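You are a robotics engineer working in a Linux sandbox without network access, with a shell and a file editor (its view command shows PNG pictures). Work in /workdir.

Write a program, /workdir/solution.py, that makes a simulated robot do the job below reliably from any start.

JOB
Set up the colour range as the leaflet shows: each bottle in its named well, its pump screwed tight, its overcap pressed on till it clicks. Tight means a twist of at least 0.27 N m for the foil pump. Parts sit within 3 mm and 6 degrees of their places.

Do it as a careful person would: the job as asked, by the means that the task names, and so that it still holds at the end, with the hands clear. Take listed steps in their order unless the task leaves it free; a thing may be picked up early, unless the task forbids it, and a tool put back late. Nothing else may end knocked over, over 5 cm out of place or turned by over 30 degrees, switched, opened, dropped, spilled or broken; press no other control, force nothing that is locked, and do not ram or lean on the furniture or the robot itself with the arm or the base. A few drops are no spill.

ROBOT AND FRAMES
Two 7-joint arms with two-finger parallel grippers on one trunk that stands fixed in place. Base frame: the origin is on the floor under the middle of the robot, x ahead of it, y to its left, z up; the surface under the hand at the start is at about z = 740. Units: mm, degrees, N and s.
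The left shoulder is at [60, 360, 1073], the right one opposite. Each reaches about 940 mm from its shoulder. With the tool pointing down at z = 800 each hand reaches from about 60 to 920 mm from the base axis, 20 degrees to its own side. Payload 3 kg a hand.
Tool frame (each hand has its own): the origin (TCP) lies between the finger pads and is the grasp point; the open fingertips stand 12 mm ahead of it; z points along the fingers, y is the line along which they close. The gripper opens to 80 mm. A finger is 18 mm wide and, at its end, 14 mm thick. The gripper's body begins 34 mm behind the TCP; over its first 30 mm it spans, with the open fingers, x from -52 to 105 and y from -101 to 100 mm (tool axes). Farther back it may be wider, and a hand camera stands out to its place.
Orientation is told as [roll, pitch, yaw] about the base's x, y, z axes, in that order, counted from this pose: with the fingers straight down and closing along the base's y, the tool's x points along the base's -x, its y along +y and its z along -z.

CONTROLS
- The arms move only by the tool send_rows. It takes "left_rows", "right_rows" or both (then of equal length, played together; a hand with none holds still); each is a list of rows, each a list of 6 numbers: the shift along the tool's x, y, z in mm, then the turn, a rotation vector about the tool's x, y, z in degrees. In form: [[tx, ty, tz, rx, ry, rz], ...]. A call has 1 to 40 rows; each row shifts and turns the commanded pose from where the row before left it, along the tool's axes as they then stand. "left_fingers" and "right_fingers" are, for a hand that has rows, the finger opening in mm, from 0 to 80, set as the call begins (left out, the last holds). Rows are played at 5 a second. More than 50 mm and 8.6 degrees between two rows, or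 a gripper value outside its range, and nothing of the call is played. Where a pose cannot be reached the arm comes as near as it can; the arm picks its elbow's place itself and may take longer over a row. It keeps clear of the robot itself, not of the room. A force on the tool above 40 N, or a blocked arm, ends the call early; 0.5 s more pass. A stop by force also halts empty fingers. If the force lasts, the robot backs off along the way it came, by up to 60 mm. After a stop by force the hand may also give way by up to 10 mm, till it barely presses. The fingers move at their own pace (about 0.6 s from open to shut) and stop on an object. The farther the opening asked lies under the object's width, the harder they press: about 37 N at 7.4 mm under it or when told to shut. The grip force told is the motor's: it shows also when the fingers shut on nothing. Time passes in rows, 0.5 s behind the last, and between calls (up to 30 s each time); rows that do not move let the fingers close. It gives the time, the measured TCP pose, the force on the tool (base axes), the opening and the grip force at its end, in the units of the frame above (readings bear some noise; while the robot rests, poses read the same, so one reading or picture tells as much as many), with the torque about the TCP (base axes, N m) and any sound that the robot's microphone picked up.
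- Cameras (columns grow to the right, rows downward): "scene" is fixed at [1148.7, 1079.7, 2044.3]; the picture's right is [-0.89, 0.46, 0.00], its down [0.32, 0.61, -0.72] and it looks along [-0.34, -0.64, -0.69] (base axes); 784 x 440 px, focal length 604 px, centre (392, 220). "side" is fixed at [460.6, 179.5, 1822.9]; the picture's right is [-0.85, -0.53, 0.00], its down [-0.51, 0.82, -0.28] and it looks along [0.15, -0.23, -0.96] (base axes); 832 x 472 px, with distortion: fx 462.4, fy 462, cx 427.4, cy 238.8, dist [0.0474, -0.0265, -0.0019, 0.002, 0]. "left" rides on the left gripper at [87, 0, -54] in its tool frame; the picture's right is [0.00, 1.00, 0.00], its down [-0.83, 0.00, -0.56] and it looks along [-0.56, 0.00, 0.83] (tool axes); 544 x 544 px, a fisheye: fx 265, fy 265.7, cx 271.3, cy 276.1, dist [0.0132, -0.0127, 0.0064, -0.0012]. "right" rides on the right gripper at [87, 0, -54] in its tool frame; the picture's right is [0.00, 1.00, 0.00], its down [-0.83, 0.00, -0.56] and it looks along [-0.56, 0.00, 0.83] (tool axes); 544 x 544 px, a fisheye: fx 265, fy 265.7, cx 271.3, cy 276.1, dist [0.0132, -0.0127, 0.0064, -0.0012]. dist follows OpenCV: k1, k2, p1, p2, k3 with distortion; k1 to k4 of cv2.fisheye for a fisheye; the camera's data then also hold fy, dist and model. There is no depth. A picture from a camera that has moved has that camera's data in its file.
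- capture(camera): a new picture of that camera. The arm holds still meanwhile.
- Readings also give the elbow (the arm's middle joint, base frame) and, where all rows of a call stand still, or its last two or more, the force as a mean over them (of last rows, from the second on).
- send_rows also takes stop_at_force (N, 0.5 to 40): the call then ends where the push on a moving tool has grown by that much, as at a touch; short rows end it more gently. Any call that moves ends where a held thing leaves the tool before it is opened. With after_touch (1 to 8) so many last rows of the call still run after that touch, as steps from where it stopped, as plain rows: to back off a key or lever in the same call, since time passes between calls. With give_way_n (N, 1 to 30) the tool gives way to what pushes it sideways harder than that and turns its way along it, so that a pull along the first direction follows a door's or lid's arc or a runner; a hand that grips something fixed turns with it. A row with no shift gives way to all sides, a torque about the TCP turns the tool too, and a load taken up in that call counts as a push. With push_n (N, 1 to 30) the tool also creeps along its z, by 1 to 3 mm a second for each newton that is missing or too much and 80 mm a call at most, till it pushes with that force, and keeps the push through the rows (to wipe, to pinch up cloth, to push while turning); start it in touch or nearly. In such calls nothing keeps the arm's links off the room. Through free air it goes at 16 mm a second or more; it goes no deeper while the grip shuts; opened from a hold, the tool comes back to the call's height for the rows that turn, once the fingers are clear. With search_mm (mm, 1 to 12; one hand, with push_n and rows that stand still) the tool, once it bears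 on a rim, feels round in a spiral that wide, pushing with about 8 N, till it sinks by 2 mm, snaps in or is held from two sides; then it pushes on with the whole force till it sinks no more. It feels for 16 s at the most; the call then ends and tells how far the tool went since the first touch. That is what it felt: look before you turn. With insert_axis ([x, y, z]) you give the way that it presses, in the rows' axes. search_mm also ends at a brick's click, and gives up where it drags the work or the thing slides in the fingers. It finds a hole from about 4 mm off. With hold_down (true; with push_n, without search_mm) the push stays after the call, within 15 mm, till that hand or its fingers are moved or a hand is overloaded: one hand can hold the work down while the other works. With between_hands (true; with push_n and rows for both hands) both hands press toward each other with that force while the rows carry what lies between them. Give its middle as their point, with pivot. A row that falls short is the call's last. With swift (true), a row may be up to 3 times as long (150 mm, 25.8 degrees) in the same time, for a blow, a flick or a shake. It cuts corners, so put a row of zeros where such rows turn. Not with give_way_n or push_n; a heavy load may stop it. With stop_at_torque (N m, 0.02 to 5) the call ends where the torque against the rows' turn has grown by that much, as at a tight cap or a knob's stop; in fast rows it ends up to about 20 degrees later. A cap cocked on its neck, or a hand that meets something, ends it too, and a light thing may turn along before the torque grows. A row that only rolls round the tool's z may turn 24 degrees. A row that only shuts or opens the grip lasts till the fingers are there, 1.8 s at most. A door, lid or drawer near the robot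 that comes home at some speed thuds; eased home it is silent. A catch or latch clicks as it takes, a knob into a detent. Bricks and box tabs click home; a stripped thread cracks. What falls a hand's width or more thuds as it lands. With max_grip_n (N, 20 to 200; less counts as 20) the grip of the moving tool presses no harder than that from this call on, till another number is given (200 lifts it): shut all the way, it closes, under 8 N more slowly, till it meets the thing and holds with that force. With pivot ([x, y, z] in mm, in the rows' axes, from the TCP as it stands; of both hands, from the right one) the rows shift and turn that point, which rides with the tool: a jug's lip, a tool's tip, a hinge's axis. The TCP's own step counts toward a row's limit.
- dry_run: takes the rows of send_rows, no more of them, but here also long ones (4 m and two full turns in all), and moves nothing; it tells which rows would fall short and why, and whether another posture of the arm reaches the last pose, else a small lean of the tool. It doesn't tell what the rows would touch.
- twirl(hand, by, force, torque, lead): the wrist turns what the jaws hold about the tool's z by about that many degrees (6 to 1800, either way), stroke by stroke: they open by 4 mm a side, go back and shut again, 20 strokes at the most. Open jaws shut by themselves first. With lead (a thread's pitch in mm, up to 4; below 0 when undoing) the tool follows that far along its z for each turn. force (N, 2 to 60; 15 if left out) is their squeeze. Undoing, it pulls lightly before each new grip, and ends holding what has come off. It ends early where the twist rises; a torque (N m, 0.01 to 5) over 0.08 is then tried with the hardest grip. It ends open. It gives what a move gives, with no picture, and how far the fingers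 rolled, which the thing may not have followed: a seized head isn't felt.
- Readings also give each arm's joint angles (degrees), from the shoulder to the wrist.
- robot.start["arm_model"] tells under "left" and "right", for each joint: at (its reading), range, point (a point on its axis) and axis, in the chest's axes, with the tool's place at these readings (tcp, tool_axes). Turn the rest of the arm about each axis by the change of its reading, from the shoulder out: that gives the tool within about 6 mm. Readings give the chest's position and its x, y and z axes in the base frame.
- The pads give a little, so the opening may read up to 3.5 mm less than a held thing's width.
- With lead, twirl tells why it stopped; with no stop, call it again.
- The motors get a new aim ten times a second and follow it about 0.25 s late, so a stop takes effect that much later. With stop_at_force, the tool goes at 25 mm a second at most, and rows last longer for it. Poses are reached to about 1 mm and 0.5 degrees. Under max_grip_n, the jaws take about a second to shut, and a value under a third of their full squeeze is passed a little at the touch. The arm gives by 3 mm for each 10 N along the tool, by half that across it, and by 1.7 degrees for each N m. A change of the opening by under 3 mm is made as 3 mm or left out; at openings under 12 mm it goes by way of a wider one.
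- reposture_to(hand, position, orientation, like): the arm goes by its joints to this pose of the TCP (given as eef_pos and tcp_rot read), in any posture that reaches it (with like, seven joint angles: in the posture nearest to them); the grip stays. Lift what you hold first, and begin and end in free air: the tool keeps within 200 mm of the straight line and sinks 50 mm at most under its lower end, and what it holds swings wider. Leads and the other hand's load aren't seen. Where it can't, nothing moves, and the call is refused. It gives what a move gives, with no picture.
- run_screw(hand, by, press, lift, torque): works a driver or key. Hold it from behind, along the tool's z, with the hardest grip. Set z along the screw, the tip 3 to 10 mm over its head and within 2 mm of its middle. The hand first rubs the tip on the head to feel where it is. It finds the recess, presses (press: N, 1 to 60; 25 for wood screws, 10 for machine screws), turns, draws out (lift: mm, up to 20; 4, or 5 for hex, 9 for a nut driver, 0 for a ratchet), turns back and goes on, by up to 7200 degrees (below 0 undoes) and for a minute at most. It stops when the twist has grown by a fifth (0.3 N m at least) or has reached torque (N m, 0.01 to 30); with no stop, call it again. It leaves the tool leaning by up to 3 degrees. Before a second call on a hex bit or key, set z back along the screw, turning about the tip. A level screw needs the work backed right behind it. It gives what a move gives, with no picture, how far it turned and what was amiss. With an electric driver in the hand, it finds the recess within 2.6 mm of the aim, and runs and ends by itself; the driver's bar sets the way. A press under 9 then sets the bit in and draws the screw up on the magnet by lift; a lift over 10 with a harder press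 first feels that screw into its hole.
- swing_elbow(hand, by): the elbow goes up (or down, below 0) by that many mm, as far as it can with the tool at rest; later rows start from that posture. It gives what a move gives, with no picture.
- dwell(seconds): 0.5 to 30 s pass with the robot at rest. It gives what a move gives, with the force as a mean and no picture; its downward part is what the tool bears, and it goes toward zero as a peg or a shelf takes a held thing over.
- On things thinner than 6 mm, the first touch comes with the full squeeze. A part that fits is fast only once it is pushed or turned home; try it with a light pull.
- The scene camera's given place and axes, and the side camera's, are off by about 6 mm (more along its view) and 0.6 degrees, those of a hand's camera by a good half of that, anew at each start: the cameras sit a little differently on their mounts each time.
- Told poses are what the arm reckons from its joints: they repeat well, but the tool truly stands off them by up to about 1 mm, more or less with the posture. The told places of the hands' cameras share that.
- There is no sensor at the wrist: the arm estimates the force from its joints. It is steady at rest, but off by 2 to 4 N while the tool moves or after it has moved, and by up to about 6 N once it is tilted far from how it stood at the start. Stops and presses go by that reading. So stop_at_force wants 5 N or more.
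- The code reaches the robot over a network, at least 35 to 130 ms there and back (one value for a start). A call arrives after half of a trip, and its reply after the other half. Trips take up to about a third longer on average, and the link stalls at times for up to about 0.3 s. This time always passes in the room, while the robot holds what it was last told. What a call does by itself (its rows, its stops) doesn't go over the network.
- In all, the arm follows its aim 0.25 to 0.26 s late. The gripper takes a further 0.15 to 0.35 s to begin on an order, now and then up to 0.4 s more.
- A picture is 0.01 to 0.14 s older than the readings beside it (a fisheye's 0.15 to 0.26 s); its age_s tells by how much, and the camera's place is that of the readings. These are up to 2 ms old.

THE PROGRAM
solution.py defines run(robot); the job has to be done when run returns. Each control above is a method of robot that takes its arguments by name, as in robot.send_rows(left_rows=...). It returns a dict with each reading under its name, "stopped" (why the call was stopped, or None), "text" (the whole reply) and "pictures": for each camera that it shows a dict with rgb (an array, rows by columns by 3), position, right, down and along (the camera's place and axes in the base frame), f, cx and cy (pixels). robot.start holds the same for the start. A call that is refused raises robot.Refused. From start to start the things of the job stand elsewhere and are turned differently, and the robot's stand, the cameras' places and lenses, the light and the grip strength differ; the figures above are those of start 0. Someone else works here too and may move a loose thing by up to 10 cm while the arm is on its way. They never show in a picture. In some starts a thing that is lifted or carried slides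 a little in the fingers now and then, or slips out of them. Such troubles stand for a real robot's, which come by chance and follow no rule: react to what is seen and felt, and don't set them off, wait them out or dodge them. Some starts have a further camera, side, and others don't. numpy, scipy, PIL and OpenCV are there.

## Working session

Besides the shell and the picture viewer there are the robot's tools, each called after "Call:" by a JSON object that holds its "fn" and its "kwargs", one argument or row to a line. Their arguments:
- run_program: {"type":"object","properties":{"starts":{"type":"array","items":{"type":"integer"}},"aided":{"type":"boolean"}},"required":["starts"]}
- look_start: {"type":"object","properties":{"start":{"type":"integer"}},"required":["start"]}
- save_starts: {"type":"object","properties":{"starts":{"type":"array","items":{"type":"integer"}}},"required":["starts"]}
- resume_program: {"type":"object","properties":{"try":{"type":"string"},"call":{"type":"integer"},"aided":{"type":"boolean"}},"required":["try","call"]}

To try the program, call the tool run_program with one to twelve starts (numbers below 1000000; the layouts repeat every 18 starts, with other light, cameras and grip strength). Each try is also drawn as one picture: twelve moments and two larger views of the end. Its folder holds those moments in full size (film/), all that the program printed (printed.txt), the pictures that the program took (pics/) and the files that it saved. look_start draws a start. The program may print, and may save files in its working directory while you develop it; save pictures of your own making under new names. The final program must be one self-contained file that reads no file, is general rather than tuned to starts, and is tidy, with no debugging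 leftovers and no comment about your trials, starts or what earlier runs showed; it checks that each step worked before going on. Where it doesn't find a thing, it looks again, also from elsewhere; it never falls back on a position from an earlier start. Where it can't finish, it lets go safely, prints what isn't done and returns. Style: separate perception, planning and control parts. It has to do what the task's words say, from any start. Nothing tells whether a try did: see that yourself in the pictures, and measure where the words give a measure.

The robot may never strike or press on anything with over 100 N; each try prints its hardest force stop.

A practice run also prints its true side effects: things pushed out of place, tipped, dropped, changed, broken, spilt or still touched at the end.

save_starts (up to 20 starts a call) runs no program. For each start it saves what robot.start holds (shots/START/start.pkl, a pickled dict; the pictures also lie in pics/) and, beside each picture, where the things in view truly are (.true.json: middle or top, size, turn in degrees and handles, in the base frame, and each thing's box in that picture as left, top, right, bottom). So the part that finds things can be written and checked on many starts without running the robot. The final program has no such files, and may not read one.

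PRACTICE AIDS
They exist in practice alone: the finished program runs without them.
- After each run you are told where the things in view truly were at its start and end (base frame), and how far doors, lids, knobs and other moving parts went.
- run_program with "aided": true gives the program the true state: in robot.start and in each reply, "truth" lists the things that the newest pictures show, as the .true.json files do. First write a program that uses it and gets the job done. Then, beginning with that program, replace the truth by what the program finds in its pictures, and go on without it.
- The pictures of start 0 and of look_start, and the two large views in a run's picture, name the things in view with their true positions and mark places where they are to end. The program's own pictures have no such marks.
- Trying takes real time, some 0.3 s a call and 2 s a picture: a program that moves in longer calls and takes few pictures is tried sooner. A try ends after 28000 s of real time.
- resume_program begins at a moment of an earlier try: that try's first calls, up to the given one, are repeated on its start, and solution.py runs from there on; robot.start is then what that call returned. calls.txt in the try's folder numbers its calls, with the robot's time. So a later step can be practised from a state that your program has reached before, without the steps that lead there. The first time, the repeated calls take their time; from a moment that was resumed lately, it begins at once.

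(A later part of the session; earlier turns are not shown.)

```bash
cd /workdir && cat src/e3_skills.py src/e4_job.py
```

```text
class Skills:
    """What one hand does with one part, each step checked by sight or by feel."""
    STANDOFF = 30.0
    # How far above its seat each part first meets what it goes into or onto.
    ENTRY = {BOTTLE: -WELL_FLOOR, PUMP: BOTTLE.top - PUMP_SEATED - PUMP.bottom, CAP: PUMP.top - CAP_RESTING}
    # Where else to try, in mm from the aim, when a part catches there.
    OFFSETS = np.vstack([np.zeros(3), 2.5 * heading(np.arange(0.0, 360, 90)), 5.0 * heading(np.arange(45.0, 405, 60))])
    SCREW_PUSH, CAP_PUSH = 32.0, 32.0
    THREAD_LEAD, THREAD_TURN, TIGHT_TWIST = 3.0, 540.0, 0.3

    def __init__(self, arms, eyes):
        self.arms, self.eyes = arms, eyes

    @property
    def world(self):
        return self.arms.world

    def pick(self, transfer):
        """Takes the part in the planned grip, after a look from above and another from close by."""
        part, grip, fit = transfer.part, transfer.grip, FITS[transfer.part.shape]
        hand = self.arms.go_above(transfer.pick, fit.opening)
        self.eyes.confirm(part, [self.eyes.view(hand)])
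        hand.move(aligned(transfer.pick.pose, grip.held, part).raised(self.STANDOFF))
        self.eyes.confirm(part, [self.eyes.view(hand)], 3.0)
        pose = aligned(transfer.pick.pose, grip.held, part)
        hand.move(pose.raised(self.STANDOFF - 4))
        if hand.sink(pose.p) > 2:
            raise Trouble(f"the fingers met something on their way to the {part}")
        hand.shut(*fit.squeezes)
        if not -3.5 < hand.width - grip.width < 2:
            raise Trouble(f"the fingers did not close well on the {part}")
        held = part.seen_from(hand.pose)
        if abs(grip.held.axis[1]) < 0.5:
            held.foot, held.axis = held.foot * [1, 0, 1], unit(held.axis * [1, 0, 1])
        self.world.loose.remove(part)
        self.world.carried.append(held)
        hand.load = held
        hand.move(hand.aim.raised(20 - part.shape.bottom * (not part.lying)))
        return hand

    def bring_over(self, hand, goal, height, well=None):
        """Carries the load to that height over its goal, with a look at how it sits in the fingers. Tells the views."""
        relief = self.arms.relief(without=well.parts[1:] if well else [])
        stop = Handling(self.arms.planner, self.world).put(hand.side, hand.load, goal, relief, hand.joints)
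        if stop is None:
            raise Trouble(f"the {hand.side} hand cannot put the {hand.load} down as it holds it")
        self.arms.go_above(stop)
        views = [self.eyes.view(hand)]
        self.eyes.check_grip(hand, views)
        hand.move(aligned(stop.pose, hand.load, goal).raised(height))
        return views + [self.eyes.view(hand)]

    def put_down(self, hand, goal):
        """Sets the load down at a free spot."""
        self.bring_over(hand, goal, 15 - goal.shape.bottom * (not goal.lying))
        if hand.sink(aligned(hand.aim, hand.load, goal).p - 4 * UP) > 16:
            raise Trouble(f"something is in the way of the {hand.load}")
        part = self.release(hand)
        part.move_to(goal)
        self.world.loose.append(part)
        self.leave(hand)

    def release(self, hand):
        """Opens the fingers; tells where the part then is."""
        part = hand.load.carried_by(hand.pose)
        hand.open(FITS[part.shape].opening)
        self.world.carried.clear()
        return part

    def leave(self, hand):
        hand.move(hand.aim.raised(45))

    def lower(self, hand, seat, offset=0.0):
        """Lowers the load toward its seat till it touches; tells how far above the seat it stays."""
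        return hand.sink(aligned(hand.aim, hand.load, seat).p + offset - 3 * UP) - 3

    def insert(self, hand, well):
        """Brings the load down into its seat at the well. It is still held afterwards."""
        shape = hand.load.shape
        short = self.ENTRY[shape] + 9
        views = self.bring_over(hand, well.seat(shape), short + 3, well)
        if well.parts:
            self.check_well(well, views)
        for offset in self.OFFSETS:
            hand.move(aligned(hand.aim, hand.load, well.seat(shape)).shifted(offset).raised(short))
            short = self.lower(hand, well.seat(shape), offset)
            if short < self.ENTRY[shape] - 6:
                return None if shape is BOTTLE else self.work_in(hand, well, short)
            short += 3
            hand.shift(3 * UP)
        raise Trouble(f"the {hand.load} does not find its way in at the {well.name} well")

    def work_in(self, hand, well, short):
        """Works a pump or an overcap over the close-fitting rim that it rests on."""
        shape = hand.load.shape
        for radius in (2.2, 3.2, 2.6, 3.6, 2.2, 3.2, 4.0, None):
            if short < 4:
                return
            if radius is None:
                raise Trouble(f"the {hand.load} does not go home at the {well.name} well")
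            pivot = hand.load.carried_by(hand.aim).foot
            swing = self.arms.planner.swing(hand.side, hand.aim, hand.joints, pivot, self.arms.relief(well.parts), hand.width)
            if hand.rub(pivot, swing, radius) < 1.5:
                hand.shift(3 * UP)
                self.eyes.measure(well, [self.eyes.view(hand)])
                hand.move(aligned(hand.aim, hand.load, well.seat(shape)).raised(short + 2))
            short = self.lower(hand, well.seat(shape))

    def check_well(self, well, views):
        """Measures what stands in a well. If its top part is not there, that counts as missing."""
        if not self.eyes.measure(well, views):
            well.tight &= len(well.parts) > 2
            raise Gone(well.parts.pop())

    def let_stand(self, hand, well):
        """Lets go of a part that sits in its seat, and looks whether it stays there."""
        seat, part = well.seat(hand.load.shape), self.release(hand)
        part.move_to(seat)
        well.parts.append(part)
        self.leave(hand)
        self.check_well(well, [self.eyes.view(hand)])

    def upright_stop(self, well, height, opening):
        """Where the hand that can best do so stands upright at that height over a well."""
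        relief, place = self.arms.relief(well.parts[1:]), well.parts[-1].foot * [1, 1, 0] + height * UP
        stops = [self.arms.planner.upright(hand.side, place, relief, opening, hand.joints) for hand in self.arms.hands.values()]
        stop = min(filter(None, stops), key=lambda stop: stop.cost + 2.5 * (stop.side != self.arms.active), default=None)
        if stop is None:
            raise Trouble(f"no hand can stand upright over the {well.name} well")
        return stop

    def screw(self, well):
        """Screws the pump down stroke by stroke. The push keeps the bottle from turning till the pump is tight."""
        pump, fit = well.parts[1], FITS[PUMP]
        along = side_grip(PUMP, 0).held.foot[2]
        stop = self.arms.planner.wound_back(self.upright_stop(well, pump.foot[2] + along, fit.opening))
        hand = self.arms.go_above(stop, fit.opening)
        self.check_well(well, [self.eyes.view(hand)])
        hand.move(Pose(pump.point(along + 20), stop.pose.R))
        stroke = math.degrees(hand.joints[6] - self.arms.planner.chains[hand.side].low[6]) - 5
        for count in range(8):
            if abs(hand.sink(pump.point(along))) > 2:
                raise Trouble(f"the fingers met something at the {well.name} well")
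            hand.shut(*fit.squeezes)
            if not -3.5 < hand.width - fit.width < 2:
                raise Trouble(f"the fingers did not close well on the pump at the {well.name} well")
            self.twist(hand, well, stroke, trying=(count + 0.2) * stroke > self.THREAD_TURN)
            hand.open(fit.opening)
            pump.foot[2] = max(pump.foot[2] - self.THREAD_LEAD * stroke / 360, well.floor[2] + PUMP_TIGHT)
            if well.tight:
                pump.foot[2] = well.floor[2] + PUMP_TIGHT
                self.leave(hand)
                return self.check_well(well, [self.eyes.view(hand)])
            hand.roll(-stroke, 20)
            hand.move(Pose(pump.point(along + 2), stop.pose.R))
        raise Trouble(f"the pump at the {well.name} well does not come tight")

    def twist(self, hand, well, stroke, trying):
        """One stroke with the gripped pump. If it is to be tried, it counts as tight where the twist rises far enough."""
        push, lowest = hand.push + self.SCREW_PUSH, hand.pose.p[2] - 8
        if trying:
            hand.bear_down(well.floor, push, lowest)
            well.tight = "torque" in (hand.roll(40, 5, stop_at_torque=self.TIGHT_TWIST) or "")
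            stroke = 80 if well.tight else stroke - 40
        for _ in range(2):
            hand.bear_down(well.floor, push, lowest)
            hand.roll(stroke / 2, 8 if well.tight else 15, self.THREAD_LEAD * (not trying))
        hand.ease()
        hand.move(Pose(well.floor * [1, 1, 0] + (hand.pose.p[2] + 0.5) * UP, frame(-UP, hand.aim.R[:, 0])), Hand.GENTLE)
        for part in well.parts:
            part.foot[:2] = well.floor[:2]

    def press(self, well):
        """Presses the overcap with the shut fingers till it clicks."""
        cap = well.parts[-1]
        stop = self.upright_stop(well, cap.foot[2] + CAP.top + FINGER_AHEAD, 0.0)
        hand = self.arms.go_above(stop, 0.0)
        hand.move(stop.pose.raised(10))
        idle, snaps = hand.push, self.arms.link.snaps
        short = hand.sink(stop.pose.p - 3 * UP)
        if short < 1.2:
            raise Gone(well.parts.pop())
        if short > 7:
            raise Trouble(f"the overcap at the {well.name} well stands too high")
        for share in (0.5, 0.75, 1.0):
            if self.arms.link.snaps == snaps:
                hand.bear_down(cap.foot, idle + share * self.CAP_PUSH, stop.pose.p[2] - 6)
        hand.ease()
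        well.clicked = self.arms.link.snaps > snaps
        self.leave(hand)
        if not well.clicked:
            raise Trouble(f"the overcap at the {well.name} well did not click")
        cap.foot[2] = well.parts[1].foot[2] + CAP_CLICKED


class Job:
    """The order of the work, and what to do when a step goes wrong."""
    TRIES = 5
    EASY, BLOCKED = 12.0, 9.0   # costs: of a transfer that needs no better one, and of a grip that is too cramped

    def __init__(self, robot):
        self.arms = Arms(robot)
        self.eyes = Eyes(self.arms)
        self.skills = Skills(self.arms, self.eyes)
        self.last_seen = {}

    @property
    def world(self):
        return self.arms.world

    @property
    def handling(self):
        return Handling(self.arms.planner, self.world)

    def work(self):
        """All bottles first, then all pumps, then all overcaps. Where a step fails, the other wells go first."""
        self.eyes.get_bearings()
        steps = {BOTTLE: self.stand_bottle, PUMP: self.fit_pump, CAP: self.fit_cap}
        tries = Counter()
        while due := [well for well in self.world.wells if well.due and tries[well, well.due] < self.TRIES]:
            well = min(due, key=lambda well: (SHAPES.index(well.due), tries[well, well.due]))
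            tries[well, well.due] += 1
            try:
                self.free_hand()
                steps[well.due](well)
            except Trouble as trouble:
                print(f"{trouble}; trying anew")
                if isinstance(trouble, Gone):
                    self.last_seen[trouble.part.shape] = trouble.part.middle

    def free_hand(self):
        """After a step that broke off: the hand lets go of what it only grips, and sets down what it carries."""
        hand = self.arms.hands[self.arms.active]
        if hand.load is not None and not hand.squeezing:
            self.last_seen[hand.load.shape] = self.skills.release(hand).middle
        hand.ease()
        if hand.load is not None:
            self.arms.rise(hand)
            self.skills.put_down(hand, self.handling.refuge(hand.side, hand.load, hand.pose, hand.joints, self.arms.relief()))
        elif hand.squeezing:
            hand.open(hand.width + 12)

    def loose(self, shape):
        """The loose parts of a shape, after a search for those that are missing."""
        self.eyes.search(shape, self.last_seen.pop(shape, None))
        return self.world.all_loose(shape)

    def final_relief(self, without=None):
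        """The table as it will be when the last overcap is fetched."""
        finished = [part for well in self.world.wells for part in well.finished()]
        return Relief(self.world, finished + [cap for cap in self.world.all_loose(CAP) if cap is not without])

    def lay_aside(self, part, goal, shun=()):
        """Moves a part to a free spot from which it can be brought to the goal. Tells whether there was a way."""
        now = self.arms.relief(without=[part])
        later = self.final_relief(part) if part.shape is CAP else now
        transfer = self.handling.detour(part, goal, now, later, self.goal_relief(goal), shun)
        if transfer:
            self.skills.put_down(self.skills.pick(transfer), transfer.goal)
        return transfer is not None

    def goal_relief(self, goal):
        return self.arms.relief(without=[part for part in self.world.parts
                                         if part.shape is not BOTTLE and part.distance(goal.foot) < 8])

    def fetch(self, choose, well, shape):
        """Picks up one of the parts that `choose` gives, in a grip in which it can be put into its seat at the well."""
        goal = well.seat(shape)
        for spare in (2, 1, 0):
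            parts = choose()
            if not parts:
                raise Trouble(f"no {shape.name} is found for the {well.name} well")
            reliefs = {part: self.arms.relief(without=[part]) for part in parts}
            best = cheapest(self.handling.transfer(part, [goal], reliefs[part], self.goal_relief(goal)) for part in parts)
            if best and (best.cost < self.EASY or spare < 2):
                return self.skills.pick(best)
            part = min(parts, key=lambda part: self.handling.pick_cost(part, reliefs[part]))
            if not spare or not self.lay_aside(part, goal):
                break
        raise Trouble(f"no {shape.name} can be brought to the {well.name} well")

    def rescue_caps(self, well):
        """Moves those overcaps that could no longer be reached once this well and the others are filled."""
        for cap in self.loose(CAP):
            if cap.distance(well.floor) < 200 and \
                    self.handling.pick_cost(cap, self.final_relief(cap)) > self.BLOCKED:
                if not cap.oriented:
                    self.eyes.orient(cap)
                goal = self.world.wells[2].finished()[2]
                while not self.lay_aside(cap, goal):
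                    bottle = min(self.world.all_loose(BOTTLE), key=lambda bottle: bottle.distance(cap.middle), default=None)
                    if bottle is None or bottle.distance(cap.middle) > 140 or \
                            not self.lay_aside(bottle, self.world.wells[WELL_NAMES.index(bottle.colour)].seat(BOTTLE), [cap]):
                        break

    def stand_bottle(self, well):
        self.loose(BOTTLE)
        self.rescue_caps(well)
        hand = self.fetch(lambda: [bottle for bottle in self.loose(BOTTLE) if bottle.colour == well.name], well, BOTTLE)
        self.skills.insert(hand, well)
        self.skills.let_stand(hand, well)

    def next_pumps(self):
        """A pump that lies about, before those that hang nearest to the plinth."""
        return sorted(self.loose(PUMP), key=lambda pump: (not pump.lying, pump.distance(self.world.station.p)))[:2]

    def fit_pump(self, well):
        if not well.has(PUMP):
            hand = self.fetch(self.next_pumps, well, PUMP)
            self.skills.insert(hand, well)
            self.skills.let_stand(hand, well)
        self.skills.screw(well)

    def oriented_caps(self):
        for cap in self.loose(CAP):
            if not cap.oriented:
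                self.eyes.orient(cap)
        return self.world.all_loose(CAP)

    def fit_cap(self, well):
        if not well.has(CAP):
            hand, snaps = self.fetch(self.oriented_caps, well, CAP), self.arms.link.snaps
            self.skills.insert(hand, well)
            self.skills.let_stand(hand, well)
            well.clicked = self.arms.link.snaps > snaps
        if not well.clicked:
            self.skills.press(well)

    def finish(self):
        """Lets go, takes both hands out of the way, and tells what is left undone."""
        if self.world is None:
            print("Not done: nothing was set up.")
            return
        for _ in range(3):
            try:
                self.free_hand()
                for side in SIDES:
                    self.arms.park(side)
                break
            except Trouble as trouble:
                print(trouble)
        lacks = {BOTTLE: "no bottle", PUMP: "no tight pump", CAP: "no clicked overcap"}
        undone = [f"the {well.name} well has {lacks[well.due]}" for well in self.world.wells if well.due]
        print(f"Not done: {'; '.join(undone)}." if undone else "The colour range is set up.")


def run(robot):
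    job = Job(robot)
    try:
        job.work()
    except (Stuck, Trouble) as trouble:
        print(f"Cannot go on: {trouble}")
    job.finish()
```

```bash
cd /workdir && cat src/c1_plan.py src/c2_grips.py
```

```text
# ======================================================================================
# Planning: the arm's kinematics, clearances, and the choice of grips, viewpoints and routes
# ======================================================================================

class Chain:
    """Kinematics of one arm, for many postures at once. Joint angles are in radians."""
    EASY = np.radians([5.0, -5.0, 0.0, 125.0, 0.0, 60.0, -45.0])
    MARGIN = math.radians(8)
    LEAST_BEND = math.radians(34)

    def __init__(self, start, side):
        model = start["arm_model"][side]
        chest = Pose(np.array(start["chest position"], float), np.array(start["chest axes"], float).T)
        self.zero = np.radians(model["at"])
        self.low, self.high = np.radians(model["range"]).T + [[self.MARGIN], [-self.MARGIN]]
        self.low[3] = max(self.low[3], self.LEAST_BEND)
        self.points = chest.outer(model["point"])
        self.axes = unit(np.array(model["axis"]) @ chest.R.T)
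        self.skews = np.cross(np.eye(3), self.axes[:, None])
        self.tool = Pose(chest.outer(model["tcp"]),
                         Rotation.from_matrix(chest.R @ np.array(model["tool_axes"]).T).as_matrix())

    def forward(self, q):
        """The tool's poses, and a point on each joint's axis with that axis."""
        R, shift = np.tile(np.eye(3), (len(q), 1, 1)), np.zeros((len(q), 3))
        points, axes = np.empty((len(q), 7, 3)), np.empty((len(q), 7, 3))
        for i, skew in enumerate(self.skews):
            points[:, i], axes[:, i] = R @ self.points[i] + shift, R @ self.axes[i]
            angle = (q[:, i] - self.zero[i])[:, None, None]
            R = R @ (np.eye(3) + np.sin(angle) * skew + (1 - np.cos(angle)) * (skew @ skew))
            shift = points[:, i] - R @ self.points[i]
        return Pose(R @ self.tool.p + shift, R @ self.tool.R), points, axes

    def solve(self, poses, seed=None):
        """Joint angles for the poses, near the seed if there is one, and which poses are reached."""
        q = np.array(np.broadcast_to(self.EASY if seed is None else seed, (len(poses.p), 7)))
        if seed is None:
            q = self._descend(poses, q, 16, free=True)[0]
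        q, miss = self._descend(poses, q, 16, free=False)
        return q, miss < 1.0

    def _descend(self, poses, q, steps, free):
        """Damped least squares. Left free, the last joint wraps round and the elbow seeks its ease."""
        lever = 300.0
        middle = (self.low[6] + self.high[6]) / 2
        for _ in range(steps):
            tool, points, axes = self.forward(q)
            twist = Rotation.from_matrix(poses.R @ tool.R.transpose(0, 2, 1)).as_rotvec()
            error = np.concatenate([(poses.p - tool.p) / lever, twist], 1)
            miss = np.linalg.norm(error, axis=1) * lever
            if miss.max() < 0.05:
                break
            columns = np.concatenate([np.cross(axes, tool.p[:, None] - points) / lever, axes], 2)
            jacobian = columns.transpose(0, 2, 1)
            ease = (self.EASY - q) * [0, 0, 0.2, 0, 0.03, 0, 0] * free
            rest = error[..., None] - jacobian @ ease[..., None]
            step = (columns @ np.linalg.solve(jacobian @ columns + 1e-3 * np.eye(6), rest))[..., 0] + ease
            q = q + step * np.minimum(1, 0.5 / (np.abs(step).max(1, keepdims=True) + 1e-9))
            if free:
                q[:, 6] = (q[:, 6] - middle + math.pi) % math.tau + middle - math.pi
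                q[:, :6] = np.clip(q[:, :6], self.low[:6], self.high[:6])
            else:
                q = np.clip(q, self.low, self.high)
        return q, miss

    def strain(self, q):
        """How awkward each posture is: near a joint's stop, or with the wrist almost straight."""
        room = np.degrees(np.minimum(q - self.low, self.high - q))
        degrees = np.degrees(q)
        return ((np.clip(25 - room, 0, None) / 10) ** 2).sum(1) + \
            (np.clip(np.abs(degrees[:, 2]) - 35, 0, None) / 20) ** 2 + \
            (np.clip(np.abs(degrees[:, 4]) - 80, 0, None) / 20) ** 2 + \
            (np.clip(np.abs(degrees[:, 5] - 85) - 62, 0, None) / 8) ** 2

    def limb_points(self, q):
        """Points along the middle of the forearm and the wrist."""
        points = self.forward(q)[1]
        share = np.linspace(0, 1, 8)[:, None]
        return np.concatenate([points[:, 3:4] * (1 - share) + points[:, 5:6] * share, points[:, 6:7]], 1)


class Margin(NamedTuple):
    beside: float
    above: float
    above_ground: float


TIGHT, NEAR, WIDE = Margin(2, 1, 1), Margin(6, 3, 1), Margin(14, 5, 1)
ROOMY, LIMB = Margin(32, 28, 45), Margin(70, 62, 62)
TRAVEL = Margin(32, 25, 165)    # high enough to pass over a bottle wherever it may have been put


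class Relief:
    """Height maps of everything on the table, each grown by a margin."""
    CELL, CORNER, SIZE = 2.0, np.array([-200.0, -1000.0]), (1000, 800)

    def __init__(self, world, parts):
        self.table = world.station.p[2] + TABLE.top
        self.mat = world.station.outer(MAT.corners)
        hulls = world.fixed_hulls() + [hull for part in parts for hull in part.hulls()]
        self.hulls = sorted(hulls, key=lambda hull: hull[:, 2].max())
        self.maps = {}

    def _draw(self, margin):
        heights = np.full(self.SIZE, self.table + margin.above_ground, np.float32)
        layers = [(self.mat, margin.above_ground)] + [(hull, margin.above) for hull in self.hulls]
        for hull, above in sorted(layers, key=lambda layer: layer[0][:, 2].max() + layer[1]):
            grown = (hull[:, None] + margin.beside * heading(np.arange(0, 360, 22.5))).reshape(-1, 3)
            cells = np.round((grown[:, :2] - self.CORNER) / self.CELL).astype(np.int32)
            cv2.fillConvexPoly(heights, cv2.convexHull(cells), float(hull[:, 2].max() + above))
        return heights

    def gap(self, points, margin):
        """How high each set of points stands over the relief; below 0 it is in the way."""
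        if margin not in self.maps:
            self.maps[margin] = self._draw(margin)
        cells = np.rint((points[..., :2] - self.CORNER) / self.CELL).astype(np.intp)
        heights = self.maps[margin][np.clip(cells[..., 1], 0, self.SIZE[0] - 1),
                                    np.clip(cells[..., 0], 0, self.SIZE[1] - 1)]
        return (points[..., 2] - heights).min(-1)


def hand_points(opening, load=None):
    """Points all over the hand and what it holds, in the tool's frame."""
    clouds = []
    for block in finger_blocks(opening) + HAND_BLOCKS:
        spacing = 13 if block[2][1] > -100 else 26
        points = grid(*(np.linspace(a, b, math.ceil((b - a) / spacing) + 1) for a, b in block))
        low, high = np.array(block).T
        clouds.append(points[((points == low) | (points == high)).any(1)])
    if load is not None:
        for a, b, *radii in load.shape.sections:
            along = np.linspace(a, b, math.ceil((b - a) / 20) + 1)
            clouds.append(load.rings(along, np.full(len(along), max(radii)), 8).reshape(-1, 3))
    return np.concatenate(clouds)


class Stop(NamedTuple):
    """A pose for one hand, the posture that reaches it, and how much speaks against it."""
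    side: str
    pose: Pose
    q: np.ndarray
    cost: float


class Wish(NamedTuple):
    """A point to look at, and where the camera should be as seen from it."""
    target: np.ndarray
    azimuth: float
    elevation: float
    distance: float


class Planner:
    """Chooses poses that an arm reaches, and that the hand can come down to and leave upward."""
    PARK = {"left": (330.0, 470.0, 1190.0), "right": (330.0, -430.0, 1190.0)}

    def __init__(self, start):
        self.chains = {side: Chain(start, side) for side in SIDES}

    def rate(self, side, poses, relief, opening, rise=0.0):
        """The cost of each pose (infinite where it cannot be had) and its posture."""
        chain = self.chains[side]
        cost, q = np.full(len(poses.p), np.inf), np.zeros((len(poses.p), 7))
        points = poses.outer(hand_points(opening))
        free = np.flatnonzero(relief.gap(points, TIGHT) >= 0)
        if not len(free):
            return cost, q
        poses, points = poses.at(free), points[free]
        q[free], reached = chain.solve(poses)
        lift = np.maximum(np.broadcast_to(rise, cost.shape)[free], -relief.gap(points, TRAVEL))
        raised, reached_above = chain.solve(poses.raised(lift), q[free])
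        clear = relief.gap(chain.limb_points(q[free]), LIMB) >= 0
        crowding = 6.0 * (relief.gap(points, NEAR) < 0) + 1.5 * (relief.gap(points, WIDE) < 0)
        strain = np.maximum(chain.strain(q[free]), chain.strain(raised))
        cost[free] = np.where(reached & reached_above & clear, crowding + strain, np.inf)
        return cost, q

    def best(self, side, poses, relief, opening, now, extra=0.0, rise=0.0):
        """The best of the poses, or None; those near the posture that the arm has now are preferred."""
        cost, q = self.rate(side, poses, relief, opening, rise)
        cost = cost + extra + 0.5 * np.abs(q - now).max(1)
        index = int(cost.argmin())
        return Stop(side, poses.at(index), q[index], cost[index]) if np.isfinite(cost[index]) else None

    def parking(self, side):
        pose = Pose(np.array([self.PARK[side]]), frame(-UP, heading([180.0])))
        return Stop(side, pose.at(0), self.chains[side].solve(pose)[0][0], 0.0)

    def upright(self, side, place, relief, opening, now):
        """The best upright pose at the place, or None."""
        poses = Pose(np.tile(place, (24, 1)), frame(-UP, heading(np.arange(24) * 15.0)))
        return self.best(side, poses, relief, opening, now)

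    def wound_back(self, stop):
        """The same stop, with the wrist rolled counterclockwise as far as it goes."""
        back = self.chains[stop.side].high[6] - math.radians(8) - stop.q[6]
        return stop._replace(pose=Pose(stop.pose.p, stop.pose.R @ turn(UP, -math.degrees(back))),
                             q=stop.q + back * np.eye(7)[6])

    def swing(self, side, pose, now, pivot, relief, opening):
        """How far the hand can swing each way round an upright axis through the pivot."""
        chain, angles = self.chains[side], np.arange(-110.0, 111.0, 5.0)
        poses = Pose(pivot + turn(UP, angles) @ (pose.p - pivot), turn(UP, angles) @ pose.R)
        q, reached = chain.solve(poses, now + np.outer(np.radians(angles) * -pose.R[2, 2], np.eye(7)[6]))
        free = reached & (np.abs(q - now)[:, :6].max(1) < 0.45) & (relief.gap(chain.limb_points(q), LIMB) >= 0) & \
            (relief.gap(poses.outer(hand_points(opening)), NEAR) >= 0)
        return (min(-5.0, angles[~free & (angles < 0)].max(initial=-115) + 5),
                max(5.0, angles[~free & (angles > 0)].min(initial=115) - 5))

    def viewpoint(self, side, relief, blinds, wish, now, load, opening):
        """A pose for the hand's camera as near to the wished one as can be, with none of the blinds in sight."""
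        swing, climb, stretch, aim = grid((0, -25, 25, -50, 50, -90, 90, -135, 135, 180), (0, -12, 14, 28),
                                          (1, 1.25, 1.55, 2), (8, -10, 26)).T
        out, steep = heading(wish.azimuth + swing), np.minimum(wish.elevation + climb, 86)
        rays = np.cos(np.radians(steep))[:, None] * out + np.sin(np.radians(steep))[:, None] * UP
        eyes = wish.target + (wish.distance * stretch)[:, None] * rays
        R = frame(-UP, out) @ turn([0, 1, 0], steep - CAMERA_DIP - aim)
        poses = Pose(eyes - R @ CAMERA_AT, R)
        sight = wish.target + rays[:, None] * np.arange(25.0, 300.0, 6.0)[:, None]
        extra = np.abs(swing) / 20 + np.abs(climb) / 12 + 4 * (stretch - 1) + np.abs(aim - 8) / 30 + \
            4.0 * (blinds.gap(sight, NEAR) < 0) + 3.0 * (blinds.gap(sight, WIDE) < 0)
        extra[relief.gap(poses.outer(hand_points(opening, load)), ROOMY) < 0] = np.inf
        wanted = np.argsort(extra)[:200]
        return self.best(side, poses.at(wanted), relief, opening, now, extra[wanted])

    def routes(self, start, q, stop, relief, body):
        """Ways from above the start to above the stop, clear of everything: the direct one first."""
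        chain = self.chains[stop.side]
        ends = Pose(np.array([start.p, stop.pose.p]), np.array([start.R, stop.pose.R]))
        ends = ends.raised(np.maximum(0, -relief.gap(ends.outer(body), TRAVEL)))
        (first, last), _ = chain.solve(ends, np.array([q, stop.q]))
        halfway = (first + last) / 2
        drawn_in = np.r_[halfway[0], Chain.EASY[1:6], halfway[6]]
        for postures in ((first, last), (first, drawn_in, last)):
            legs = [np.linspace(a, b, math.ceil(np.degrees(np.abs(b - a)).max() / 2.5) + 2)
                    for a, b in itertools.pairwise(postures)]
            joints = np.concatenate(legs)
            path = chain.forward(joints)[0]
            share = np.linspace(0, 1, len(joints))[:, None]
            path = path.shifted((ends.p[0] - path.p[0]) * (1 - share) + (ends.p[1] - path.p[-1]) * share)
            path.R[[0, -1]] = ends.R
            lack = np.maximum(-relief.gap(path.outer(body), TRAVEL), -relief.gap(chain.limb_points(joints), LIMB))
            lack = ndimage.maximum_filter1d(np.maximum(lack, 0), 3)
            lift = np.minimum(np.maximum.accumulate(lack), np.maximum.accumulate(lack[::-1])[::-1])
            path = path.raised(lift)
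            if lift.max() < 250 and chain.solve(path, joints)[1].all():
                yield path


class Fit(NamedTuple):
    """How the fingers take a shape."""
    lowest: float       # how near to its foot they may come
    width: float
    opening: float
    squeezes: tuple     # gently first, so that the part finds its place between them


FITS = {BOTTLE: Fit(106.5, 22.4, 42.0, (20.0, 200.0)), PUMP: Fit(4.5, 27.0, 41.0, (20.0, 200.0)),
        CAP: Fit(4.5, 23.0, 37.0, (20.0,))}
SPINS = np.arange(0.0, 360.0, 15.0)


class Grip(NamedTuple):
    """A way to hold a part: where it then is in the tool's frame, how wide it is there, and what speaks against it."""
    held: Part
    width: float
    cost: float


def side_grip(shape, tilt):
    """A grip across the axis. Untilted, the hand comes from the part's top; tilted, the fingers spare the ground."""
    sine, cosine = math.sin(math.radians(tilt)), math.cos(math.radians(tilt))
    along = FITS[shape].lowest + FINGER_AHEAD * abs(cosine) + FINGER_HALF * abs(sine)
    ahead = max(0.0, FINGER_AHEAD * abs(sine) + FINGER_HALF * abs(cosine) + 2.5 - shape.radius) * (abs(tilt) >= 45)
    axis = np.array([sine, 0.0, -cosine])
    foot = ahead * np.array([np.sign(tilt) * cosine, 0.0, abs(sine)]) - (along if cosine > -0.01 else shape.top - along) * axis
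    return Grip(Part(shape, foot, axis), FITS[shape].width, abs(tilt) / 60 + 2.0 * (shape is PUMP and tilt != 0))


def grips_for(shape):
    tilts = (15, 30, 45, 52, 60, 68, 75, 90) + (105, 120, 135) * (shape is CAP)
    grips = [side_grip(shape, 0)] + [side_grip(shape, sign * tilt) for tilt in tilts for sign in (1, -1)]
    if shape is CAP:
        grips += [Grip(Part(CAP, np.array([0.0, -sign * CAP.top / 2, 6.5]), np.array([0.0, sign, 0.0])), CAP.top, 4.0)
                  for sign in (1, -1)]
    return grips


def holding(helds, part):
    """The tool's poses in which each of the held parts coincides with the part: a full turn round its axis."""
    axes, feet = np.array([held.axis for held in helds]), np.array([held.foot for held in helds])
    R = frame(part.axis, across(part.axis)) @ turn(UP, SPINS) @ np.swapaxes(frame(axes, across(axes)), 1, 2)[:, None]
    return Pose((part.foot - (R @ feet[:, None, :, None])[..., 0]).reshape(-1, 3), R.reshape(-1, 3, 3))


def aligned(pose, held, part):
    """The pose nearest to the given one in which the held part coincides with the part."""
    axis = pose.R @ held.axis
    R = turn(np.cross(axis, part.axis), angle_between(axis, part.axis)) @ pose.R
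    return Pose(part.foot - R @ held.foot, R)


class Transfer(NamedTuple):
    """One hand takes a part in a grip and brings it to a goal."""
    part: Part
    goal: Part
    grip: Grip
    pick: Stop
    cost: float


def cheapest(choices):
    return min(filter(None, choices), key=lambda choice: choice.cost, default=None)


class Handling:
    """Plans how parts get from where they are to where they belong, if need be by way of a free spot on the mat."""
    SPOTS = grid(np.arange(-175, 70, 30), np.arange(-110, 380, 30), [0])

    def __init__(self, planner, world):
        self.planner, self.world = planner, world

    def _rate(self, side, helds, part, relief):
        """Poses, costs and postures, by grip and by spin, for having the part where it is."""
        poses = holding(helds, part)
        level = np.flatnonzero(np.abs(poses.R[:, 2, 1]) < 0.05)
        cost, q = np.full(len(poses.p), np.inf), np.zeros((len(poses.p), 7))
        rise = -relief.gap(np.vstack(part.hulls()), TRAVEL)
        cost[level], q[level] = self.planner.rate(side, poses.at(level), relief, FITS[part.shape].opening, rise)
        return poses, cost.reshape(len(helds), -1), q.reshape(len(helds), -1, 7)

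    def _grip_costs(self, side, part, relief):
        grips = grips_for(part.shape)
        return self._rate(side, [grip.held for grip in grips], part, relief)[1].min(1)

    def pick_cost(self, part, relief):
        own = [grip.cost for grip in grips_for(part.shape)]
        return min((self._grip_costs(side, part, relief) + own).min() for side in SIDES)

    def transfer(self, part, goals, at_part, at_goal, penalties=itertools.repeat(0.0)):
        """The cheapest way for one hand to bring the part to one of the goals, or None."""
        choices = []
        for side in SIDES:
            grips = grips_for(part.shape)
            grips = list(itertools.compress(grips, np.isfinite(self._grip_costs(side, part, at_part))))
            if not grips:
                continue
            helds, own = [grip.held for grip in grips], np.array([grip.cost for grip in grips])
            poses, picks, q_pick = self._rate(side, helds, part, at_part)
            for goal, penalty in zip(goals, penalties):
                _, puts, q_put = self._rate(side, helds, goal, at_goal)
                cost = (picks + own[:, None])[:, :, None] + puts[:, None] + \
                    0.5 * np.abs(q_pick[:, :, None] - q_put[:, None]).max(-1)
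                i, j, k = np.unravel_index(cost.argmin(), cost.shape)
                if np.isfinite(cost[i, j, k]):
                    pick = Stop(side, poses.at(i * len(SPINS) + j), q_pick[i, j], picks[i, j])
                    choices.append(Transfer(part, goal, grips[i], pick, cost[i, j, k] + penalty))
        return cheapest(choices)

    def put(self, side, held, goal, relief, now):
        """The best stop at which a hand has what it holds at the goal, or None."""
        poses, cost, q = self._rate(side, [held], goal, relief)
        cost = cost[0] + 0.5 * np.abs(q[0] - now).max(1)
        index = int(cost.argmin())
        return Stop(side, poses.at(index), q[0, index], cost[index]) if np.isfinite(cost[index]) else None

    def rests(self, part, shun=()):
        """Ways for the part to rest at free spots of the mat, well apart from the station and from each other."""
        local = self.SPOTS[~PLINTH.holds(self.SPOTS, 55) & ~RACK.holds(self.SPOTS, 100)]
        spots = self.world.station.outer(local)
        room = np.full(len(spots), 130.0)
        for other in self.world.parts + [well.finished()[0] for well in self.world.wells]:
            if other is not part:
                room = np.minimum(room, other.distance(spots) + 45 * (other.lying or other.shape is CAP))
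        for other in (part, *shun):
            room = np.minimum(room, 0.6 * other.distance(spots) + 30)
        chosen = []
        for spot in spots[np.argsort(-room + 0.05 * np.abs(local[:, 1]), kind="stable")]:
            if len(chosen) < 6 and all(np.linalg.norm(spot - other) > 75 for other in chosen):
                chosen.append(spot)
        chosen = [spot for spot in chosen if all(other.distance(spot) > other.shape.radius + 28
                                                 for other in self.world.parts if other is not part)]
        ways = [(False, 0)] * (part.shape is not PUMP) + [(True, angle) for angle in range(0, 360, 45)] * (part.shape is not BOTTLE)
        rests = [at_rest(self.world, part.shape, lying, [*spot[:2], angle]) for spot in chosen for lying, angle in ways]
        return rests + [Part(PUMP, slot) for slot in self.world.free_slots() if part.shape is PUMP]

    def refuge(self, side, held, pose, now, relief):
        """The rest, upright if it can be, at which a hand best sets down what it holds."""
        stops = [(self.put(side, held, rest, relief, now), rest) for rest in self.rests(held.carried_by(pose))]
        costs = [(stop.cost + 8.0 * rest.lying, index) for index, (stop, rest) in enumerate(stops) if stop]
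        if not costs:
            raise Trouble(f"there is no free spot for the {held}")
        return stops[min(costs)[1]][1]

    def detour(self, part, goal, now, later, at_goal, shun=()):
        """The first leg of a way to the goal by a free spot, with the cost of both legs; or None."""
        own = np.array([grip.cost for grip in grips_for(part.shape)])
        ends = {side: self._grip_costs(side, goal, at_goal) + own for side in SIDES}
        rests = self.rests(part, shun)
        onward = [min(40.0, *((self._grip_costs(side, rest, later) + ends[side]).min() for side in SIDES)) + 2.0 * rest.lying
                  for rest in rests]
        return self.transfer(part, rests, now, now, onward)
```

```bash
cd /workdir && cat dev/log.py; cat build.py; python build.py dev/log.py; ls
```

```text
# ---------------- development aids (not part of the final file)
import pickle, json, time, traceback, builtins, functools
from PIL import Image
np.set_printoptions(precision=1, suppress=True, linewidth=220)
def log(*a):
    with open('log.txt', 'a') as f: f.write(' '.join(str(x) for x in a) + '\n')
DEV = {'n': 0, 'calls': 0, 'truth': None, 'stack': []}
SH = {'display bottle': BOTTLE, 'foil pump': PUMP, 'pump overcap': CAP}
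def r1(x): return np.round(np.asarray(x, float), 1).tolist()
def near_truth(point, shape=None, T=None):
    T = [t for t in (T or DEV['truth'] or []) if t['name'] in SH and shape in (None, SH[t['name']])]
    return min(T, key=lambda t: np.linalg.norm(np.array(t['centre']) - point), default=None)
def centre(part): return part.point((part.shape.top + part.shape.bottom) / 2 - 7 * (part.shape is PUMP))
def versus(part):
    t = near_truth(centre(part), part.shape)
    return '' if t is None else f"true-err {r1(centre(part) - t['centre'])} tilt {t['tilt']} yaw {t['yaw']}"
_call = Link.call
def _logged(self, control, **kw):
    r = _call(self, control, **kw); DEV['calls'] += 1
    DEV['truth'] = r.get('truth') or DEV['truth']
    side = kw.get('hand') or ('left' if 'left_rows' in kw else 'right' if 'right_rows' in kw else None)
    known = ('time', 'left_', 'right_', 'chest', 'left j', 'right j')
    extra = [x[:150] for x in r['text'].split('\n') if x and not x.startswith(known + ('stops so far',))]
    if side:
        opts = {k.split('_')[-1]: v for k, v in kw.items() if not k.endswith('rows') and k not in ('hand', 'position', 'orientation', 'like')}
        hand = DEV['job'].arms.hands[side]; more = ''
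        if hand.load is not None: more = versus(hand.load.carried_by(hand.pose))
        elif 'screw' in DEV['stack'] and DEV['truth']:
            p, b = near_truth(hand.pose.p - 55 * UP, PUMP), near_truth(hand.pose.p - 65 * UP, BOTTLE)
            if p and b: more = f"pump {p['centre']} bottle {b['centre'][:2]} yaw {b['yaw']} tilt {b['tilt']} rel {(b['yaw'] - p['yaw']) % 360}"
        log('  ', DEV['calls'], side[0], control if control != 'send_rows' else len(kw[side + '_rows']), opts or '', 't', r['time'], 'p', r[side + '_eef_pos'], 'r', np.array(r[side + '_tcp_rot']).round(), 'q7', round(r[side + '_joint angles'][6]),
            'F', r[side + '_ft_force'], 'Tz', r[side + '_torque'][2], 'w', r[side + '_width'], 'g', r[side + '_grip_force'], more, extra or '')
    elif extra: log('  ', DEV['calls'], control, extra)
    return r
Link.call = _logged
def _saved(self):
    if DEV['n'] >= DEV.get('budget', 230): raise KeyError('picture budget spent')
    self.rest(); r = self.link.robot.capture(camera=self.side); p = r['pictures'][self.side]; DEV['n'] += 1; DEV['calls'] += 1
    DEV['truth'] = r.get('truth') or DEV['truth']; job = DEV['job']
    rec = {k: v for k, v in p.items() if k != 'rgb'}
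    rec.update(side=self.side, tool=tuple(self.pose), width=self.width, truth=DEV['truth'], mounts=job.eyes.mounts, station=job.world and tuple(job.world.station),
               load=self.load and (self.load.shape.name, self.load.foot, self.load.axis), tag=tuple(DEV['stack']), call=DEV['calls'],
               parts=job.world and [(q.shape.name, q.foot.copy(), q.axis.copy(), q.colour) for q in job.world.parts])
    pickle.dump(rec, open(f"v{DEV['n']:03d}.pkl", 'wb')); Image.fromarray(p['rgb']).save(f"v{DEV['n']:03d}.png")
    log('   pic', DEV['n'], self.side)
    return p
Hand.picture = _saved
_can = Hand.can_follow
def _can_logged(self, path, last):
    ok = _can(self, path, last); DEV['calls'] += 1
    if not ok: log('   dry run falls short', self.side, r1(last.p))
    return ok
Hand.can_follow = _can_logged
def brief(x):
    if isinstance(x, Part): return f"{x}@{r1(x.middle)}ax{np.round(x.axis, 2).tolist()}"
    if isinstance(x, Transfer):
        g = x.grip.held; return f"T({brief(x.part)} -> {r1(x.goal.middle)} {x.pick.side} phi {np.degrees(np.arctan2(g.axis[0], -g.axis[2])) if abs(g.axis[1]) < .5 else 999:.0f} cost {x.cost:.1f})"
    if isinstance(x, Well): return x.name
    if isinstance(x, Shape): return x.name
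    if isinstance(x, Exception): return repr(x)
    return ''
def traced(cls, *names):
    for name in names:
        def wrap(f, name=name):
            @functools.wraps(f)
            def g(self, *a, **k):
                log('>' * (len(DEV['stack']) + 1), name, *filter(None, map(brief, a))); DEV['stack'].append(name)
                try: return f(self, *a, **k)
                finally: DEV['stack'].pop()
            return g
        setattr(cls, name, wrap(getattr(cls, name)))
traced(Job, 'stand_bottle', 'fit_pump', 'fit_cap', 'lay_aside')
traced(Skills, 'pick', 'put_down', 'insert', 'work_in', 'let_stand', 'screw', 'press')
traced(Eyes, 'survey', 'orient')
_stack = refit_stack
def refit_stack(well, views, others, floor):
    s, q = _stack(well, views, others, floor); b = well.parts[0]
    log('   stack', well.name, len(well.parts), 'moved', r1(s[:2]), 'q %.2f' % q, versus(replace(b, foot=b.foot + s))); return s, q
_held = refit_held
def refit_held(held, views):
    h, g = _held(held, views); tool = views[-1].tool
    log('   held', held.shape.name, 'gain %.2f' % g, 'moved', r1(centre(h) - centre(held)), 'swung %.1f' % angle_between(h.axis, held.axis), 'before', versus(held.carried_by(tool)), 'after', versus(h.carried_by(tool))[:28]); return h, g
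_fit = Eyes.fit
def _fit_logged(self, part, views, reach):
    f, q = _fit(self, part, views, reach); log('   refit', brief(f), 'moved', r1(f.middle - part.middle), 'q %.2f' % q, versus(f)); return f, q
Eyes.fit = _fit_logged
_find = find_parts
def find_parts(world, shape, lying, views, area, most):
    found = _find(world, shape, lying, views, area, most + 2); log('   find', shape.name, lying, len(views), [(r1(p.middle[:2]), round(float(q), 2)) for p, q in found]); return found[:most]
_open = foot_is_open
def foot_is_open(cap, views):
    v = _open(cap, views); t = near_truth(cap.middle, CAP)
    log('   vote %.2f' % v, len(views), '' if t is None else 'truth says %+d' % -np.sign(heading(t['yaw']) @ cap.axis)); return v
def print(*a): builtins.print(*a); log('!!', *a)
_init = Job.__init__
def _init_logged(self, robot): DEV['job'] = self; DEV['truth'] = robot.start.get('truth'); _init(self, robot)
Job.__init__ = _init_logged
_run = run
def run(robot):
    t0 = time.time()
    try: _run(robot)
    except Exception: log(traceback.format_exc()); builtins.print('crashed', traceback.format_exc()[-300:])
    log('end; real', round(time.time() - t0), 'pics', DEV['n'], 'calls', DEV['calls'])
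import sys,glob
def source(extra=()):
    return ''.join(open(f).read() for f in sorted(glob.glob('/workdir/src/*.py'))+list(extra))
if __name__=='__main__':
    s=source(sys.argv[1:]); compile(s,'solution.py','exec'); open('/workdir/solution.py','w').write(s); open('/workdir/sol.py','w').write(source())
    print(len(s.split('\n')),'lines')
2191 lines
base.py
build.py
cam.py
caprows.pkl
crops.py
data.py
dev
ex1.py
ex10.py
ex11.py
ex12.py
ex2.py
ex3.py
ex4.py
ex5.py
ex6.py
ex7.py
ex8.py
ex9.py
fit0.py
kin.py
lay.py
meas.py
mont.py
pics
prof.py
runs
shots
sol.py
solution.py
src
src_v1
start0
sv
t1.py
t10.py
t11.py
t12.py
t13.py
t14.py
t15.py
t16.py
t2.py
t3.py
t4.py
t5.py
t6.py
t7.py
t8.py
t9.py
t_kin.py
truth.py
v
vg.py
```

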